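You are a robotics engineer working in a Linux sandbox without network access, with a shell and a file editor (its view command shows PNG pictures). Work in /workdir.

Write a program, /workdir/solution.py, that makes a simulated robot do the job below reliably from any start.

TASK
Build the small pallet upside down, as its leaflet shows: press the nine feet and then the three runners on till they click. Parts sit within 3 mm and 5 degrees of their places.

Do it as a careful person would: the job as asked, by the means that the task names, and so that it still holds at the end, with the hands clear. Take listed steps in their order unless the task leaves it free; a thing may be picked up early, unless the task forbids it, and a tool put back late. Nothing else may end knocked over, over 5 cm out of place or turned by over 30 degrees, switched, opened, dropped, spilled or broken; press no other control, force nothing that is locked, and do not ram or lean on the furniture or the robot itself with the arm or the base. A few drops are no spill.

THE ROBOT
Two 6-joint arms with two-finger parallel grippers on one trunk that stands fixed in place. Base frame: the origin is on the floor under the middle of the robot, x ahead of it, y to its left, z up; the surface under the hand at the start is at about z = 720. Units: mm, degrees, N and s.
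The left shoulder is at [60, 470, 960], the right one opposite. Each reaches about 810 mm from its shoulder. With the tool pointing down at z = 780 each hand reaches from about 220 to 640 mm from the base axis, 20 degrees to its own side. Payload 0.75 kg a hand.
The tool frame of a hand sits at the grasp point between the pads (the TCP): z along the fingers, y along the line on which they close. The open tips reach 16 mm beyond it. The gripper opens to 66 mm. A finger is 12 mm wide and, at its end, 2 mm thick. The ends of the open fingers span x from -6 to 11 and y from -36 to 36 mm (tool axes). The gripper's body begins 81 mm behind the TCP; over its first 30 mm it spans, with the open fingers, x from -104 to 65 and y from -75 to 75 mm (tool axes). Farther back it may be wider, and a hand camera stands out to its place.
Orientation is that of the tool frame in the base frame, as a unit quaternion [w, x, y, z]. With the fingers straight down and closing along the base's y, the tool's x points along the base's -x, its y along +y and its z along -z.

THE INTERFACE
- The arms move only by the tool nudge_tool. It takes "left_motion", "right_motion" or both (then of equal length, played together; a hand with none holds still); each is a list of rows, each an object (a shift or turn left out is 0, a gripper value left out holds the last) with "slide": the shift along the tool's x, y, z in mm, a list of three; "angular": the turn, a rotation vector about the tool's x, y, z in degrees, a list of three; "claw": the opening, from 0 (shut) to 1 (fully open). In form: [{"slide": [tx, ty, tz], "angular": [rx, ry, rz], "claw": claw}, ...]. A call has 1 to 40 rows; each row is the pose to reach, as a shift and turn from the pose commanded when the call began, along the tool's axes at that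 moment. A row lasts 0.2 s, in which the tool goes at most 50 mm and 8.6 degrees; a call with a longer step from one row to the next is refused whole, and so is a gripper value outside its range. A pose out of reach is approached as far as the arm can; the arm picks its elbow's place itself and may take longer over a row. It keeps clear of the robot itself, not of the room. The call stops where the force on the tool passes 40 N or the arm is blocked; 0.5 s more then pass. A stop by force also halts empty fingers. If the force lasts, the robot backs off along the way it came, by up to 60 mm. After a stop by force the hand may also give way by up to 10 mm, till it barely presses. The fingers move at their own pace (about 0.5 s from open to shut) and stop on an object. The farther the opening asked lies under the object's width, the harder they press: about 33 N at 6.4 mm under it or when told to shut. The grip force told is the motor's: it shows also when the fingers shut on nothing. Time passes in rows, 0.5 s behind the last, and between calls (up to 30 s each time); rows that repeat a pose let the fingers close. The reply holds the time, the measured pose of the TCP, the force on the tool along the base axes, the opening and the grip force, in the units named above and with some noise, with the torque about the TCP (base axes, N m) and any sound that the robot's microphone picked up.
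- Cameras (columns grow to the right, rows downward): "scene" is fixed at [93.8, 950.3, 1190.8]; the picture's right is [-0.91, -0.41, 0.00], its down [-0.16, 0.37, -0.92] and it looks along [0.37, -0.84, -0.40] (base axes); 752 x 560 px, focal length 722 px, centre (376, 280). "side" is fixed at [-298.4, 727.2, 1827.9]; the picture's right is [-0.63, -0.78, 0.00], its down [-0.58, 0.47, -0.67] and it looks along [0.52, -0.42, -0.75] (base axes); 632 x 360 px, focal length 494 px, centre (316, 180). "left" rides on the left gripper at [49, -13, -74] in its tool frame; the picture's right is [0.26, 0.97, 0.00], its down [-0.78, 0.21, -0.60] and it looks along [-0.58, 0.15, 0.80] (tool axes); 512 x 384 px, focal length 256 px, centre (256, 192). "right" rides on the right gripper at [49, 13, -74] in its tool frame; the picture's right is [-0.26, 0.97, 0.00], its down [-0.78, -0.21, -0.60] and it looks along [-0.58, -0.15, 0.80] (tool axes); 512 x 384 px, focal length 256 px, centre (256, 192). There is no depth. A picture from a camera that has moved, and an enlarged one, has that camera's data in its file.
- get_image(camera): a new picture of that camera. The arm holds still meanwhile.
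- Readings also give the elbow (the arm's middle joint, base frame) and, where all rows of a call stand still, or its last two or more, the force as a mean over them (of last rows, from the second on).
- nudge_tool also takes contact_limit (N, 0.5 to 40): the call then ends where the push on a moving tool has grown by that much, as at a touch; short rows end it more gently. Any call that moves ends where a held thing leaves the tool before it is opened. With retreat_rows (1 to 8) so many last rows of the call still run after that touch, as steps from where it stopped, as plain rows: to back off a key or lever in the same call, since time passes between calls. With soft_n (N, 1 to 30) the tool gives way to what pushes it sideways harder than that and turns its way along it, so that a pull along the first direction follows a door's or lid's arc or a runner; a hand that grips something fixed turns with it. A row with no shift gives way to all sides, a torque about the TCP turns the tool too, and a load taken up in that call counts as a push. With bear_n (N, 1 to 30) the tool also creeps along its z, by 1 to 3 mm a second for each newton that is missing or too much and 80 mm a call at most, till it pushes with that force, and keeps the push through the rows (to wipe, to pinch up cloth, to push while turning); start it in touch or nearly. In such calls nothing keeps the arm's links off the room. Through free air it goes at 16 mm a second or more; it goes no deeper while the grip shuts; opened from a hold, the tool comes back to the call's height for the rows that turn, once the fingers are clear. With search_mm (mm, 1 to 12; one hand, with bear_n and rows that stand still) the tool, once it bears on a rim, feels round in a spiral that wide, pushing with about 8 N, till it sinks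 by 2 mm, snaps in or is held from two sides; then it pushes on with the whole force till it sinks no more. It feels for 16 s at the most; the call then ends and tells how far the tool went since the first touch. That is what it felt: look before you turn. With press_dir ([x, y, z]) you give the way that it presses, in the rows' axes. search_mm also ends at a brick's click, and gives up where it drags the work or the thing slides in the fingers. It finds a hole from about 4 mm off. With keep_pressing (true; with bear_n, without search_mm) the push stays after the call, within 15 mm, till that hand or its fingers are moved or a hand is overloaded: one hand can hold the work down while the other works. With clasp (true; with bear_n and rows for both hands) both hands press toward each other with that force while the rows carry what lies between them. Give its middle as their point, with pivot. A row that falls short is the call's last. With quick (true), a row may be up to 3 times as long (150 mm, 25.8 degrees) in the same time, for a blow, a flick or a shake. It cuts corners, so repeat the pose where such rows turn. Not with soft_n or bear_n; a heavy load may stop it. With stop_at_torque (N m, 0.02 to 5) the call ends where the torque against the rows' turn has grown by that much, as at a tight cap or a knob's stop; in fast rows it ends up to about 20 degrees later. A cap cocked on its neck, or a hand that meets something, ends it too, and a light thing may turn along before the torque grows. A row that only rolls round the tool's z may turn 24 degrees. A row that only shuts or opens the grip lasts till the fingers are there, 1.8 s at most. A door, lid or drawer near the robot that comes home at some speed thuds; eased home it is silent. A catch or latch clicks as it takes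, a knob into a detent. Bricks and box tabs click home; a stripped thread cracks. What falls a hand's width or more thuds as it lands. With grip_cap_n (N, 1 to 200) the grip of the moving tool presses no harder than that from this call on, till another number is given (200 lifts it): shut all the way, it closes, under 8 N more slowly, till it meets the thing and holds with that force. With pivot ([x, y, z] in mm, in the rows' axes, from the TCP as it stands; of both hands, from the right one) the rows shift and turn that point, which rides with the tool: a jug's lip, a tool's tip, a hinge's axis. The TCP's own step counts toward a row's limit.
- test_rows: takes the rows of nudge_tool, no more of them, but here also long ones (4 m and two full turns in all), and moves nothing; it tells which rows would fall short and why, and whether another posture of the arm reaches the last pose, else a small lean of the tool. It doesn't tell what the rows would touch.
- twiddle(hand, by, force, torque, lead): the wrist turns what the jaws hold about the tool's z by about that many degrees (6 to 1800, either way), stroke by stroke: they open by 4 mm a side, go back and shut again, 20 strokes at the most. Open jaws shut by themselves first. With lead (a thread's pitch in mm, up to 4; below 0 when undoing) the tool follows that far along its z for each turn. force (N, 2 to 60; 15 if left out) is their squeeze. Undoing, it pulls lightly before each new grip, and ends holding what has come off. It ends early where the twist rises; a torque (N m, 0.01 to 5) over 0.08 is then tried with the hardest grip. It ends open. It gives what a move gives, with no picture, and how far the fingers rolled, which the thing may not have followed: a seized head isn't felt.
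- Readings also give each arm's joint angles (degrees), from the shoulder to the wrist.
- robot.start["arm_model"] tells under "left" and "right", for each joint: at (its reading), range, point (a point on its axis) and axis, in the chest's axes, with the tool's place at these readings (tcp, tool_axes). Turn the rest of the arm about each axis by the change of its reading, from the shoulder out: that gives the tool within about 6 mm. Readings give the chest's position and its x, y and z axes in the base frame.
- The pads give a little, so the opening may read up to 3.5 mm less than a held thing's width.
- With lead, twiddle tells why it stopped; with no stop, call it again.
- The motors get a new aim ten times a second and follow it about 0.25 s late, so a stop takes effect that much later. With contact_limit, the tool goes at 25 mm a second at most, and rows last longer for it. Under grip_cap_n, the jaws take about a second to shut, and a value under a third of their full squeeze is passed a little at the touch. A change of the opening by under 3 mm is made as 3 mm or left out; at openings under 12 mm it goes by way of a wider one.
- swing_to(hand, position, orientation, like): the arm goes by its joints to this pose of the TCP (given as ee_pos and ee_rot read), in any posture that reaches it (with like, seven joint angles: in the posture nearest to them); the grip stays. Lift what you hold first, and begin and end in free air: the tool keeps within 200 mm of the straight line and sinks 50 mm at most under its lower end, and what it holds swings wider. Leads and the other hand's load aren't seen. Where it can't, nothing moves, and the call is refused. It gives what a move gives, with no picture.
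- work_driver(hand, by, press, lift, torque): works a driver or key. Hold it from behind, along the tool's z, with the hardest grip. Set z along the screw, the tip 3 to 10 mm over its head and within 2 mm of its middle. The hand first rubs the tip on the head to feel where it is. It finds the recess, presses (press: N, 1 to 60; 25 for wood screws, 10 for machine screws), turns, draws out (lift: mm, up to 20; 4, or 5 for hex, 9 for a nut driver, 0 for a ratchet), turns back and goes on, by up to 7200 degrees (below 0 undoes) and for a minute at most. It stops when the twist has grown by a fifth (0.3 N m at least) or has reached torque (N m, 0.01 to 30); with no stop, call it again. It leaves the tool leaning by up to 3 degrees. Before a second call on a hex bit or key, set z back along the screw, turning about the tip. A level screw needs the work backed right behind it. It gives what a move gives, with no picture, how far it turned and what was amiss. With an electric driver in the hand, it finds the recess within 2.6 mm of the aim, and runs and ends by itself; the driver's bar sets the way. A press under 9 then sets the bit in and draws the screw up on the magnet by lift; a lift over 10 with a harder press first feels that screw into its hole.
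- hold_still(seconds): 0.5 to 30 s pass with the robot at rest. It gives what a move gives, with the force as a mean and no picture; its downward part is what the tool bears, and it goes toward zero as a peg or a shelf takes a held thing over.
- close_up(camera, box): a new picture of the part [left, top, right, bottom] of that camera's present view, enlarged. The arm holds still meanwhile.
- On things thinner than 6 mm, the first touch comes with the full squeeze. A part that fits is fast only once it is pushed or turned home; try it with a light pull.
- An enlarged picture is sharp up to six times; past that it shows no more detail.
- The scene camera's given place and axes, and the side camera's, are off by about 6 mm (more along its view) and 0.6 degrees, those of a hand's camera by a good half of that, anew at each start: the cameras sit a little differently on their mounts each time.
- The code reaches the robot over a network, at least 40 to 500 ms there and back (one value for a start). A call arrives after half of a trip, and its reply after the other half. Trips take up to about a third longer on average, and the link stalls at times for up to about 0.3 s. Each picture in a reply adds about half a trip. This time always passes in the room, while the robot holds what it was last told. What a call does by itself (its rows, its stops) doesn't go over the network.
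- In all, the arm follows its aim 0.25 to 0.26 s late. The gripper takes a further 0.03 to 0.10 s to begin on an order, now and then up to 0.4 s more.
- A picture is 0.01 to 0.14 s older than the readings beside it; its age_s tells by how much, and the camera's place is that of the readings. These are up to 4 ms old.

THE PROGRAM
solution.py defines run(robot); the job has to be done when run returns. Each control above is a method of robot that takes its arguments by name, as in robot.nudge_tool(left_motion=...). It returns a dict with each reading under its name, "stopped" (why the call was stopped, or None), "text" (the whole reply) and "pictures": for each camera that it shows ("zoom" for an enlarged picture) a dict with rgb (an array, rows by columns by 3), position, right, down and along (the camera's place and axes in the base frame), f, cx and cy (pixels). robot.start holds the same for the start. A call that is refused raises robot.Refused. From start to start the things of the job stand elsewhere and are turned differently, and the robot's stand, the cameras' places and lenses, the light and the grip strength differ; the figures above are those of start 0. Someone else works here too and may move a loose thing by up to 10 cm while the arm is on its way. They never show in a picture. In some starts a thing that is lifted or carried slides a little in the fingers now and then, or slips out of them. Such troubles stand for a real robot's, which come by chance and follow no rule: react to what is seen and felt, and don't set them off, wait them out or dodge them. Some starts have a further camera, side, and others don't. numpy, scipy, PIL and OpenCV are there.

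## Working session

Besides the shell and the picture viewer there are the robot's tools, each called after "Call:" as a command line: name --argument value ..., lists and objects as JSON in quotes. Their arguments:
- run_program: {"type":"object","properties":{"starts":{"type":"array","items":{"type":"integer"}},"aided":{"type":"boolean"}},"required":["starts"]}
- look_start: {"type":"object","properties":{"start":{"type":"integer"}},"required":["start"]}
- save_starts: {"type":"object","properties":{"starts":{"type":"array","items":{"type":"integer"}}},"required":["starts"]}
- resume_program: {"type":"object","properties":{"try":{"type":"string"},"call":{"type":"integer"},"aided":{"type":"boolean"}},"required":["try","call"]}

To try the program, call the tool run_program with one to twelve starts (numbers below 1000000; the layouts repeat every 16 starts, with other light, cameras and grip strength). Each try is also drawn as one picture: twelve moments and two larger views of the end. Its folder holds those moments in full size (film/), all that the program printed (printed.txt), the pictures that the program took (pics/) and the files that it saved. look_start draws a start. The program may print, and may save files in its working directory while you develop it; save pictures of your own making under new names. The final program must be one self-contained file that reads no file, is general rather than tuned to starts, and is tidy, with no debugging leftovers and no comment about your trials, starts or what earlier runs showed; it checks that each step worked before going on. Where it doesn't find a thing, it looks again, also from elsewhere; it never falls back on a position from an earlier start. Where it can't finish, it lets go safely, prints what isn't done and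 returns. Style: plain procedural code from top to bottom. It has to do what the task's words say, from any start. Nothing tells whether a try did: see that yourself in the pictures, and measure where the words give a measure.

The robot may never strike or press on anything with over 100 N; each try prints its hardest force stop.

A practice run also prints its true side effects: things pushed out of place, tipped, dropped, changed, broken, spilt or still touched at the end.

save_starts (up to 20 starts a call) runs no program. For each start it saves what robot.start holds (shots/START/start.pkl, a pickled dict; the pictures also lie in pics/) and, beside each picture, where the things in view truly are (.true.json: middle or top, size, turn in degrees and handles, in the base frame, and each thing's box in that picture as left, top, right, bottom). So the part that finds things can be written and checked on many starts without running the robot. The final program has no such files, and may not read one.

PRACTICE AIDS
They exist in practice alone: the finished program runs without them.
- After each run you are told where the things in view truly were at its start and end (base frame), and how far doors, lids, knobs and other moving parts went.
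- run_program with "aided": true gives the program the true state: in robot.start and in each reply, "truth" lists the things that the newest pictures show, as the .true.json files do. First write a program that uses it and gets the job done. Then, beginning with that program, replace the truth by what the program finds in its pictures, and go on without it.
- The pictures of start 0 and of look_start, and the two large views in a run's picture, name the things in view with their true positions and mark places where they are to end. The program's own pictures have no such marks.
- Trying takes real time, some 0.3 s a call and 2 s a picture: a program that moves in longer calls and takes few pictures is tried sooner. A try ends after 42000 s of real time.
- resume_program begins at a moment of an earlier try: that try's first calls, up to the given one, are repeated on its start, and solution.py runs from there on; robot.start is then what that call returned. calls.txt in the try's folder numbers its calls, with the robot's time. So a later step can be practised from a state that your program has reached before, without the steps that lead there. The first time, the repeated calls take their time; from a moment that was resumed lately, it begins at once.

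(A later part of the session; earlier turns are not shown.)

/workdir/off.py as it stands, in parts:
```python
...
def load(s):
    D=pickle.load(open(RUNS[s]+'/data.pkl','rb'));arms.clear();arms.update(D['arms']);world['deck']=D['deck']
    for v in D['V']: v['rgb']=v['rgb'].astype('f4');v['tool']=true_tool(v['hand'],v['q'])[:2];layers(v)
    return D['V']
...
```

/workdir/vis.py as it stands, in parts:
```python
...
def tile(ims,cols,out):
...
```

View /workdir/v/a.png

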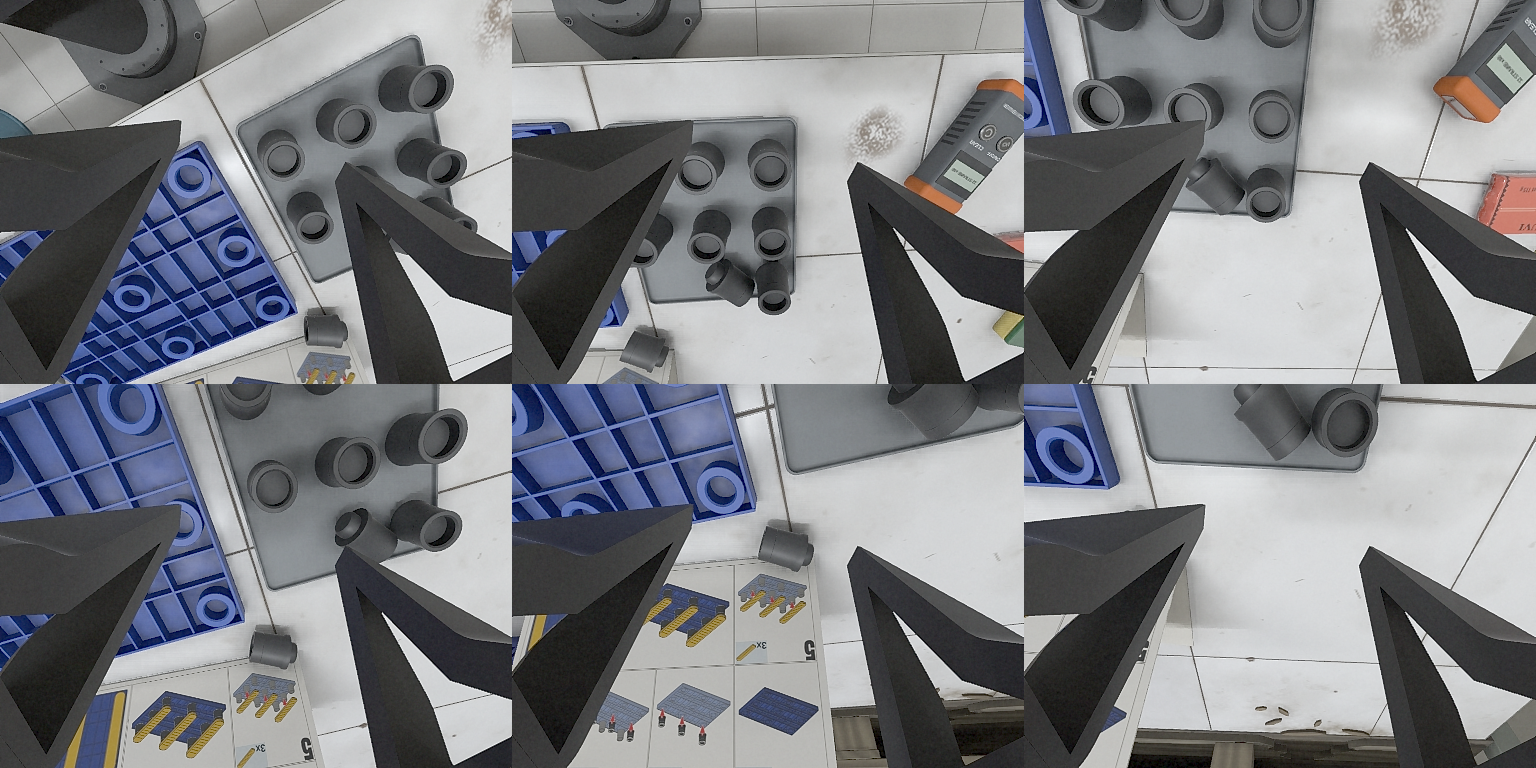

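View /workdir/v/b.png

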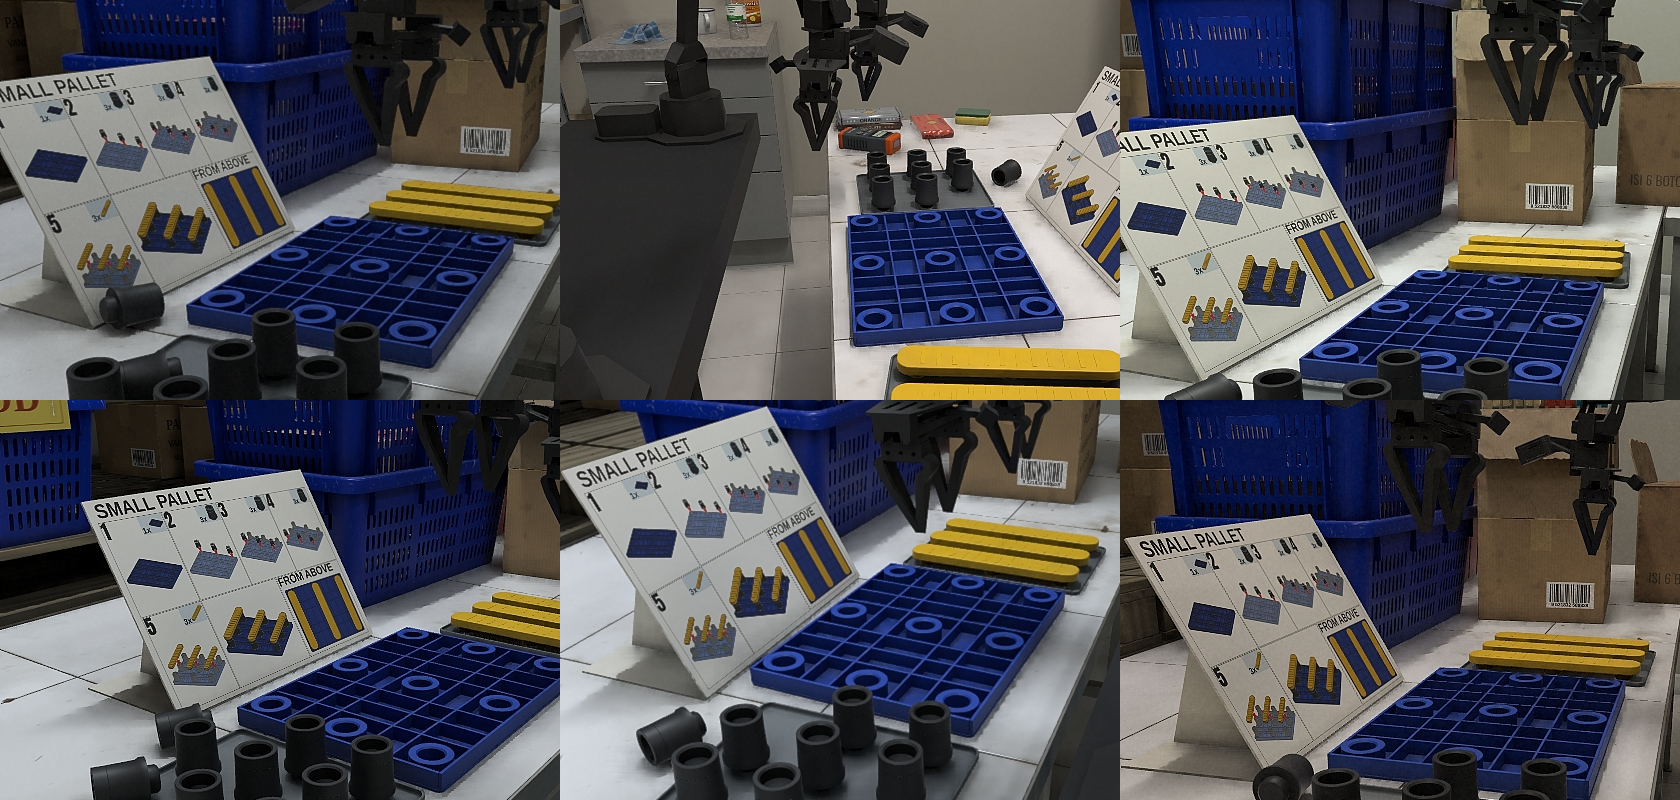

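```bash
cd /workdir && cat runs/00[5-8]_start*/printed.txt | grep '>>' | sort | uniq -c | sort -rn | head -20 | cut -c1-330; grep -n -A22 "SOCKET -118.4 -168" runs/008_start8/printed.txt | cut -c1-200; grep -n -A24 "RUNNER -168" runs/008_start8/printed.txt | cut -c1-220; cat src/exp5.py
```

```text
      8    >> ['heard: snap']
      1    >> ['stopped in row 9 (left hand): the held thing left the tool; the commanded pose is now the measured one']
      1    >> ["right hand out of reach, approached as far as the arm can: row 1 (row 1: the arm can't take that pose from this posture; short by 0.0 mm and 4.0 degrees)"]
99:SOCKET -118.4 -168.0 deck [432.  92.  -1.]
100-  hand left tilt 10
101-  approach [-3.38  1.38 -3.98  0.29  0.57 -0.03]
102-  shut [-2.5   0.73 -4.14  0.08  0.37  0.1 ] 45.0
103-   >> ['stopped in row 9 (left hand): the held thing left the tool; the commanded pose is now the measured one']
104-  approach [ 2.22  1.31 -2.37  0.24 -0.41 -0.14]
105-  in [ 1.15  0.31  4.49  0.1  -0.48 -0.3 ]
106-  press 6 [-0.1   2.74 -0.33  0.55 -0.2  -0.34] [-5.3, 11.3, 1.8] [-0.14, -0.12, -0.03]
107-  press 12 [-1.99  7.81 -8.63  2.05  0.44 -0.18] [-1.0, 0.6, 2.3] [0.07, 0.0, 0.03]
108-  press 17 [ -3.03  10.81 -12.82   2.74   0.75  -0.23] [-0.2, 0.7, 6.0] [0.05, 0.01, 0.02]
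109-  press 22 [ -2.94  10.85 -12.86   2.46   0.64  -0.22] [2.5, -6.1, 10.4] [-0.07, -0.08, 0.02]
110-  press 27 [ -3.06  11.62 -12.92   2.68   0.7   -0.22] [5.1, -11.6, 14.0] [0.27, 0.18, 0.03]
111-  press 32 [ -3.04  11.67 -12.92   2.77   0.57  -0.23] [3.0, -8.4, 17.9] [-0.13, 0.03, 0.04]
112-  relax [ -3.11  12.11 -12.92   3.03   0.27  -0.49] [1.3, -9.3, 8.7]
113-  open [ -2.01  12.4  -12.74   2.93   0.25  -0.36]
114-  -> [310.69 -73.91 734.  ] []
115-SOCKET -118.4 0.0 deck [432.  92.  -1.]
116-  hand left tilt 10
117-  approach [ 0.84 -0.98  0.93  0.05  0.04  0.16]
118-  shut [ 0.75 -0.96  0.41 -0.13  0.1   0.24] 44.6
119-  approach [ 0.63  0.05 -0.56  0.05 -0.06 -0.2 ]
120-  in [ 1.1  -1.12  6.62 -0.37 -0.1   0.12]
121-  press 6 [ 0.65 -0.03  2.38 -0.19  0.07 -0.02] [0.7, -3.2, 4.0] [0.16, 0.15, -0.04]
145:RUNNER -168.0 deck [429.  96.  -1.] {'name': 'pallet runner', 'centre': [443.0, -187.0, 737.0], 'size': [48.0, 288.0, 26.0], 'yaw': -88.0, 'tilt': 0, 'foot_top_z': [724.0, 750.0]}
146-  approach [-0.29  0.19 -1.13 -0.4   0.34 -0.07]
147-  shut [ 0.71  0.93 -1.04 -0.09  0.16 -0.02] 47.2
148-  approach [-0.14  0.7  -0.32  0.1  -0.1   0.19]
149-[([427.0, -72.0, 819.0], -91.0, 1), ([446.0, -265.0, 737.0], -88.0, 0), ([449.0, -343.0, 737.0], -88.0, 0)]
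150-  in [-1.41  0.39  4.63  0.23 -0.24  0.22]
151-  press 6 [-3.05 -0.19  1.83  0.48  0.71 -0.34] [-2.6, -4.7, 0.5] [0.22, -0.18, 0.04]
152-  press 12 [-3.72 -0.45  1.36  0.6   1.08 -0.59] [6.5, 5.0, 6.8] [0.1, -0.3, 0.18]
153-  press 17 [-4.3  -0.92  0.82  0.84  1.54 -0.64] [9.5, 7.2, 11.9] [0.07, -0.36, 0.24]
154-   >> ['heard: snap']
155-  press 22 [-7.13 -1.59 -0.49  0.99  2.61 -1.39] [7.7, 5.6, 13.5] [-0.28, -0.12, 0.13]
156-  press 27 [-7.34 -1.67 -0.69  1.17  2.89 -1.52] [5.5, 1.0, 18.8] [0.06, -0.4, 0.33]
157-  press 32 [-7.67 -1.72 -0.92  1.34  3.2  -1.8 ] [11.8, 5.6, 24.4] [0.04, -0.24, 0.47]
158-  relax [-8.2  -2.02 -0.62  1.22  3.54 -1.95] [-10.1, -13.4, -0.9]
159-  open [-7.31 -0.88 -0.43  1.54  3.37 -2.05]
160-  -> [426.07 -71.97 812.  ] [([419.0, -74.0, 799.0], -92.0, 0), ([446.0, -265.0, 737.0], -88.0, 0), ([449.0, -343.0, 737.0], -88.0, 0)]
161-RUNNER 0 deck [425.  94.  -2.] {'name': 'pallet runner', 'centre': [446.0, -265.0, 737.0], 'size': [48.0, 288.0, 26.0], 'yaw': -88.0, 'tilt': 0, 'foot_top_z': [724.0, 750.0]}
162-  approach [-3.11 -0.06 -1.14  0.08  0.51 -0.03]
163-  shut [-1.58  0.14 -1.54  0.39  0.35 -0.16] 47.2
164-  approach [ 2.18 -0.26  9.61  0.19 -0.51 -0.69]
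165-[([419.0, -85.0, 799.0], -91.0, 0), ([424.0, -12.0, 754.0], -92.0, 5), ([449.0, -343.0, 737.0], -88.0, 0)]
166-  relay [421.34 -10.94 756.  ] [([422.0, -25.0, 751.0], -90.0, 20)]
167-  approach [ 8.88  0.51 13.27 -0.33 -0.84 -0.07]
168-  shut [10.31  1.29 11.77 -0.45 -1.14  0.3 ] 0.0
169-  approach [-0.74  0.28 -1.35  0.17  0.17 -0.04]

_fc=fit_calibration
def fit_calibration(h,fits,k):
    m=_fc(h,fits,k);len(fits)>8 and print(h,m.max().round(1));return m
def run(robot):
    set_up(robot)
    dk=things(robot.start,'pallet deck')[0];td=np.array(dk['centre'][:2]+[dk['yaw']+90])
    park(robot,'right');calibrate(robot,'left',False)
    deck=world['deck']
    def W(p): return on_deck(deck,*(about_z(-td[2])@(np.array(p)-[td[0],td[1],0])))
    h='left';V=[];seen={}
    def keep(name,h):
        r=robot.get_image(camera='scene')
        v=look(robot,h);v['rgb']=v['rgb'].astype('u1');v['name']=name;v['tool']=tool(h);v['truth']=[dict(t,w=W(t['centre'])) for t in r['truth']+robot.start['truth']];V.append(v)
    for k,(dx,dy,z,tilt) in enumerate(((-150,260,950,-15),(-150,420,950,-15),(-10,430,950,-12),(-10,250,950,-12),(110,220,940,5),(110,380,940,0))):
        p=on_deck(deck,dx,dy,z);R=pointing(bearing(h,p),tilt);move(robot,h,[(within_reach(h,p,R),R)]);keep(f'survey{k}',h)
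    feet=sorted([W(t['centre']) for t in things(robot.start,'pallet foot') if t['tilt']==0],key=lambda c:c[0]+.1*c[1])
    for k,(i,tilt,up) in enumerate(((0,30,60),(3,15,60),(-1,10,60))):
        f=feet[i];R=pointing(bearing(h,f),tilt);g=np.r_[f[:2],770+up]
        move(robot,h,[(np.r_[tool(h)[0][:2],max(880,tool(h)[0][2])],tool(h)[1]),(g+[0,0,60],R),(g,R)]);keep(f'hover{k}',h)
    park(robot,'left');calibrate(robot,'right',True);h='right'
    for k,(dx,dy,z,tilt) in enumerate(((-90,-300,960,-15),(-60,-400,960,-15))):
        p=on_deck(deck,dx,dy,z);R=pointing(0,tilt);move(robot,h,[(within_reach(h,p,R),R)]);keep(f'runners{k}',h)
    pickle.dump(dict(V=V,deck=deck,arms=arms),open('data.pkl','wb'))
```

```bash
cd /workdir && cat > t7.py <<'EOF'
exec(open('off.py').read())
ims=[]
for k in (0,1):
    v=pickle.load(open(f'runs/008_start8/grip{k}.pkl','rb'));ims.append((255*(v['rgb']/255.)**.5).astype('u1'))
tile(ims,2,'v/a.png')
EOF
python t7.py; cat gp.py; grep grip runs/008_start8/printed.txt | head -4; sed -n 1,30p src/exp4.py
```

```text
import pickle,sys,numpy as np
sys.path.insert(0,'src');from core import *
from vis import tile
ims=[]
for k,(p,R) in enumerate((([400.23,302.26,851.14],pointing(20,0)),([402.08,298.15,849.86],pointing(-70,0)))):
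    v=pickle.load(open(f'runs/008_start8/grip{k}.pkl','rb'));im=(255*(v['rgb']/255.)**.55).astype('u1');im=cv2.resize(im,None,fx=1,fy=1)
    print((v['place']-p)@R)
    for z in (16,0,-20,-40,-60,-81):
        for y in (-60,-45,-33,33,45,60):
            u=project(v,np.array(p)+R@[0,y,z])[0];cv2.circle(im,tuple(int(x) for x in u),2,(255,0,0),-1)
        for x in (-25,25):
            u=project(v,np.array(p)+R@[x,33,z])[0];cv2.circle(im,tuple(int(x) for x in u),2,(0,255,0),-1)
    ims.append(im)
tile(ims,2,'v/a.png')
grip (array([400.23, 302.26, 851.14]), array([[-0.94, -0.34,  0.  ],
grip (array([402.08, 298.15, 849.86]), array([[-0.34,  0.94,  0.01],

STIFFNESS = np.array([43.0, 265.0, 227.0, 10.4, 37.0, 10.4])
LOG=[]
_send=send
def send(robot,hand,poses,claw=None,**o):
    r=_send(robot,hand,poses,claw,**o)
    a=arms[hand]
    qc=solve_joints(lambda x:chain(hand,x),a['q'],*a['aim'],damping=1e-4)
    LOG.append(dict(hand=hand,q=a['q'].copy(),qc=qc,F=r[hand+'_wrist_force'],T=r[hand+'_wrist_torque'],stopped=r['stopped']))
    if extra(r): print('   >>',extra(r))
    return r
def pushing(hand,q,force):
    torque=np.degrees(chain(hand,q)[2][:3].T@force)/1000
    return np.degrees(torque/STIFFNESS)
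def press(robot,h,t,R,forces=(6,12,17,22,27,32),snaps=1):
    a=arms[h]
    qs=joint_path(h,[(t,R)])[-1]
    heard=0
    for f in forces:
        aim=qs+a['bias']+pushing(h,qs,-f*UP)
        r=send(robot,h,[chain(h,aim)[:2]]*2)
        print('  press',f,err(h,t,R),r[h+'_wrist_force'],r[h+'_wrist_torque'])
        heard+=r['text'].count('snap')
        if heard>=snaps or r['stopped']: break
    a['lead'][:]=0
    r=send(robot,h,[chain(h,a['q']+a['bias']*0)[:2]]*2);print('  relax',err(h,t,R),r[h+'_wrist_force'])
    return r
def opened(robot,h,claw=1):
    return send(robot,h,[arms[h]['aim']]*2,claw=claw)
def truth(robot,name):
```

View /workdir/v/a.png

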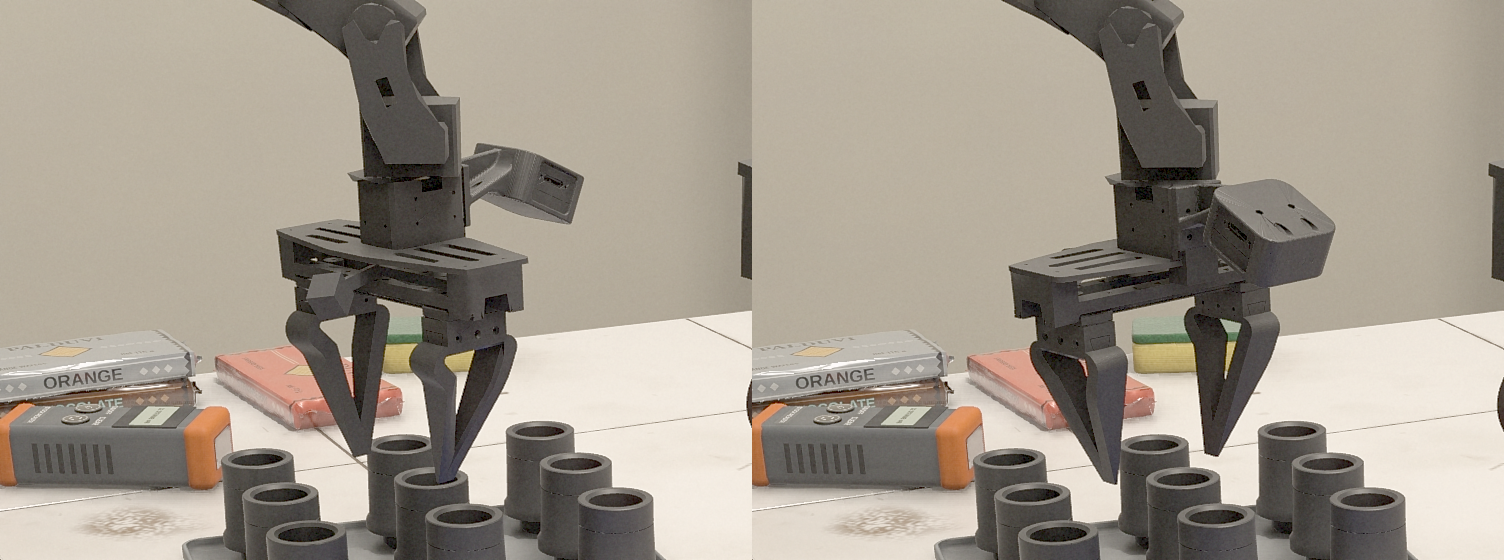

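```bash
cd /workdir && sed -n 30,80p src/exp4.py; head -60 runs/009_start*/printed.txt | cut -c1-170
```

```text
def truth(robot,name):
    r=robot.get_image(camera='scene');return things(r,name)
def brief(ts): return [(t['centre'],t['yaw'],t['tilt']) for t in ts]
def tilt_for(h,p,least=10):
    for t in range(least,60):
        if reach_of(h,p,pointing(heading(p-shoulder(h)),t))<588: return t
    return 99
def rise(robot,h,z=880):
    p,R=tool(h)
    move(robot,h,[(np.r_[p[:2],max(z,p[2])],R)],learn=False)
def approach(robot,h,t,R,steps,claw=None):
    p,R0=tool(h)
    move(robot,h,[(np.r_[p[:2],max(p[2],885)],R0),(np.r_[t[:2],max(885,t[2]+steps[0]+25)],R),(t+[0,0,steps[0]],R)],claw=claw)
    for z in steps[1:]:
        move(robot,h,[(t+[0,0,z],R)],pace=15)
    print('  approach',err(h,t+[0,0,steps[-1]],R))
def pick(robot,h,g,R,claw=1):
    approach(robot,h,g,R,(55,40,0),claw)
    r=opened(robot,h,0);print('  shut',err(h,g,R),r[h+'_grip_width'])
    return tool(h)

def run(robot):
  global STIFFNESS
  try:
    set_up(robot)
    dk=things(robot.start,'pallet deck')[0]
    world['deck']=np.array(dk['centre'][:2]+[dk['yaw']+90])
    park(robot,'right');calibrate(robot,'left')
    feet=sorted([np.array(t['centre']) for t in things(robot.start,'pallet foot') if t['tilt']==0],key=lambda c:c[0]+.1*c[1])
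    for n,(sx,sy,tilt) in enumerate(((ROW_X,0,25),(0,COLUMN_Y,10),(-ROW_X,COLUMN_Y,10))):
        dk=truth(robot,'pallet deck')[0];deck=np.array(dk['centre'][:2]+[dk['yaw']+90]);print('SOCKET',sx,sy,'deck',deck)
        s=on_deck(deck,sx,sy,734);f=np.r_[feet[n][:2],724];h='left'
        tp,tR=pick(robot,h,f+[0,0,46],pointing(heading(f-shoulder(h)),tilt));fi=tR.T@(f-tp);fi[1]=0
        R=pointing(heading(s-shoulder(h)),tilt);t=s-R@fi
        approach(robot,h,t,R,(37,28,20))
        move(robot,h,[(t+[0,0,2],R)],pace=10,learn=False);print('  in',err(h,t,R))
        a=arms[h];Z=about_z(heading(s-shoulder(h)))
        for k4,k2,lead in ((150,227,1.2),(60,227,1.2),(150,227,0),(1000,300,1.2),(37,227,1.2)):
            STIFFNESS=np.array([43.,265,k2,10.4,k4,10.4]);q0=a['q'].copy();p0=tool(h)[0];print(' model',k4,k2,lead)
            for f in (8,15,22,29):
                aim=q0+pushing(h,q0,-f*UP)+[0,lead,0,0,0,0]
                r=send(robot,h,[chain(h,aim)[:2]]*4)
                print('   ',f,'drift',(tool(h)[0]-p0)@Z,'F',np.array(r[h+'_wrist_force'])@Z,'D',(aim-a['q'])[[1,2,4]],[(k,np.array(v)@Z) for k,v in r.items() if 'mean' in k and h in k])
                if n==0 and f==8 and lead==0: print(r['text'])
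            r=send(robot,h,[chain(h,a['q'])[:2]]*3);print('    relax',(tool(h)[0]-p0)@Z,np.array(r[h+'_wrist_force'])@Z)
        a['lead'][:]=0
        opened(robot,h);rise(robot,h)
  finally:
    pickle.dump(LOG,open('log.pkl','wb'))
left [-1.43 -0.11  0.42  3.47  0.51 -1.95  2.43  2.89 -0.83  0.33 -0.26 -0.02 -0.41  1.04  0.58 -0.12 -0.12 -0.24] [0.61 0.32 0.46 0.85 0.35 1.42 0.46 0.51 0.52]
SOCKET 118.4 0 deck [420.  74.  -1.]
  approach [ 2.05 -3.56  4.31 -0.09 -0.98 -0.7 ]
  shut [ 2.24 -0.65  2.31 -0.11 -0.7  -0.1 ] 43.7
  approach [-0.33  1.5  -3.92  0.24  0.18  0.19]
  in [ 0.47 -0.57  1.83 -0.   -0.13 -0.28]
 model 150 227 1.2
    8 drift [ 0.6   0.28 -0.75] F [-7.27  0.45 17.3 ] D [2.06 1.02 0.14] [('left_mean force', array([-9.45,  0.03, 17.53]))]
   >> ['heard: snap']
    15 drift [ 0.61  0.17 -1.51] F [ 3.52  0.46 20.4 ] D [2.94 1.64 0.47] [('left_mean force', array([ 3.99,  0.49, 20.28]))]
    22 drift [ 0.67  0.22 -1.5 ] F [ 1.36  0.09 26.3 ] D [3.89 2.27 0.71] [('left_mean force', array([-0.07,  0.55, 25.72]))]
    29 drift [ 0.6   0.32 -1.66] F [12.43  0.85 32.5 ] D [4.85 2.82 1.03] [('left_mean force', array([13.74,  0.13, 33.27]))]
    relax [ 0.7   0.2  -1.43] [-16.23   0.28   2.8 ]
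 model 60 227 1.2
    8 drift [ 0.35  0.18 -0.08] F [-9.59 -0.83 16.7 ] D [ 1.96  1.5  -0.28] [('left_mean force', array([-10.34,   0.24,  16.98]))]
    15 drift [ 0.29  0.17 -0.13] F [11.25 -1.17 23.2 ] D [2.91 2.11 0.29] [('left_mean force', array([ 9.8 , -0.55, 22.39]))]
    22 drift [ 0.3   0.19 -0.13] F [17.98 -0.65 27.4 ] D [3.87 2.74 0.86] [('left_mean force', array([18.72, -0.47, 27.57]))]
   >> ['stops so far: 1, the hardest at 40 N', 'stopped in row 3 (left hand): the force on the tool passed its limit at 40 N (the readings are from after the stop); the c
    29 drift [ 0.22  0.08 -0.  ] F [-4.83 -0.76  2.9 ] D [4.87 3.27 1.49] [('left_mean force', array([22.1 , -0.15, 30.62]))]
   >> ['stops so far: 1, the hardest at 40 N']
    relax [0.26 0.01 0.  ] [-3.85 -0.21  1.5 ]
 model 150 227 0
   >> ['stops so far: 1, the hardest at 40 N']
    8 drift [-0.14  0.09 -0.06] F [12.48 -0.93  9.9 ] D [1.2  0.44 0.57] [('left_mean force', array([11.43, -0.3 ,  8.82]))]
time: 65.6
left_ee_pos: [538.7, 60.9, 781.2]
left_ee_rot: [0.207, 0.353, 0.91, -0.057]
left_wrist_force: [9.0, -8.7, 9.9]
left_mean force: [8.6, -7.54, 8.82]
left_wrist_torque: [0.47, -0.03, 0.1]
left_grip_width: 43.7
left_finger_force: 33.1
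left_joint angles: [41.1, 53.2, 0.0, 62.5, -2.9, 39.7, 0.5]
left_elbow: [267.9, 288.9, 1091.9]
right_ee_pos: [297.5, -402.0, 991.1]
right_ee_rot: [0.009, -0.131, 0.991, 0.008]
right_wrist_force: [1.6, 0.7, 2.1]
right_mean force: [2.31, 0.81, 1.54]
right_wrist_torque: [-0.07, 0.18, 0.02]
right_grip_width: 66.0
right_finger_force: 0.2
right_joint angles: [15.3, -20.3, 0.0, 124.1, 0.8, 75.1, 0.0]
right_elbow: [12.9, -482.9, 1262.0]
left joints allow a turn about the tool's z of: [170.0, -170.0]
chest position: [-0.2, 0.0, 960.0]
chest axes: [[1.0, 0.0, 0.0002], [0.0, 1.0, 0.0], [-0.0002, 0.0, 1.0]]
stops so far: 1, the hardest at 40 N
   >> ['stops so far: 1, the hardest at 40 N']
    15 drift [-0.13  0.14 -0.06] F [14.08 -0.51 14.9 ] D [2.23 0.85 1.08] [('left_mean force', array([11.4 ,  0.21, 13.75]))]
   >> ['stops so far: 1, the hardest at 40 N']
    22 drift [-0.13  0.13 -0.05] F [11.27  0.53 18.8 ] D [3.19 1.48 1.3 ] [('left_mean force', array([ 8.56,  0.51, 18.5 ]))]
   >> ['stops so far: 1, the hardest at 40 N']
    29 drift [-0.71 -0.18 -0.3 ] F [ 8.12  1.81 24.5 ] D [4.11 2.19 1.23] [('left_mean force', array([ 7.85,  1.45, 24.22]))]
   >> ['stops so far: 1, the hardest at 40 N']
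    relax [-0.76 -0.24 -0.22] [-1.47  0.21  0.5 ]
 model 1000 300 1.2
   >> ['stops so far: 1, the hardest at 40 N']
    8 drift [ 0.13  0.13 -0.18] F [ 0.03  0.28 14.7 ] D [2.3  0.44 0.24] [('left_mean force', array([ 1.36,  0.39, 15.06]))]
   >> ['stops so far: 1, the hardest at 40 N']
    15 drift [ 0.07  0.13 -0.2 ] F [ 4.07  1.83 22.9 ] D [3.44 0.44 0.88] [('left_mean force', array([ 5.64,  1.24, 21.54]))]
```

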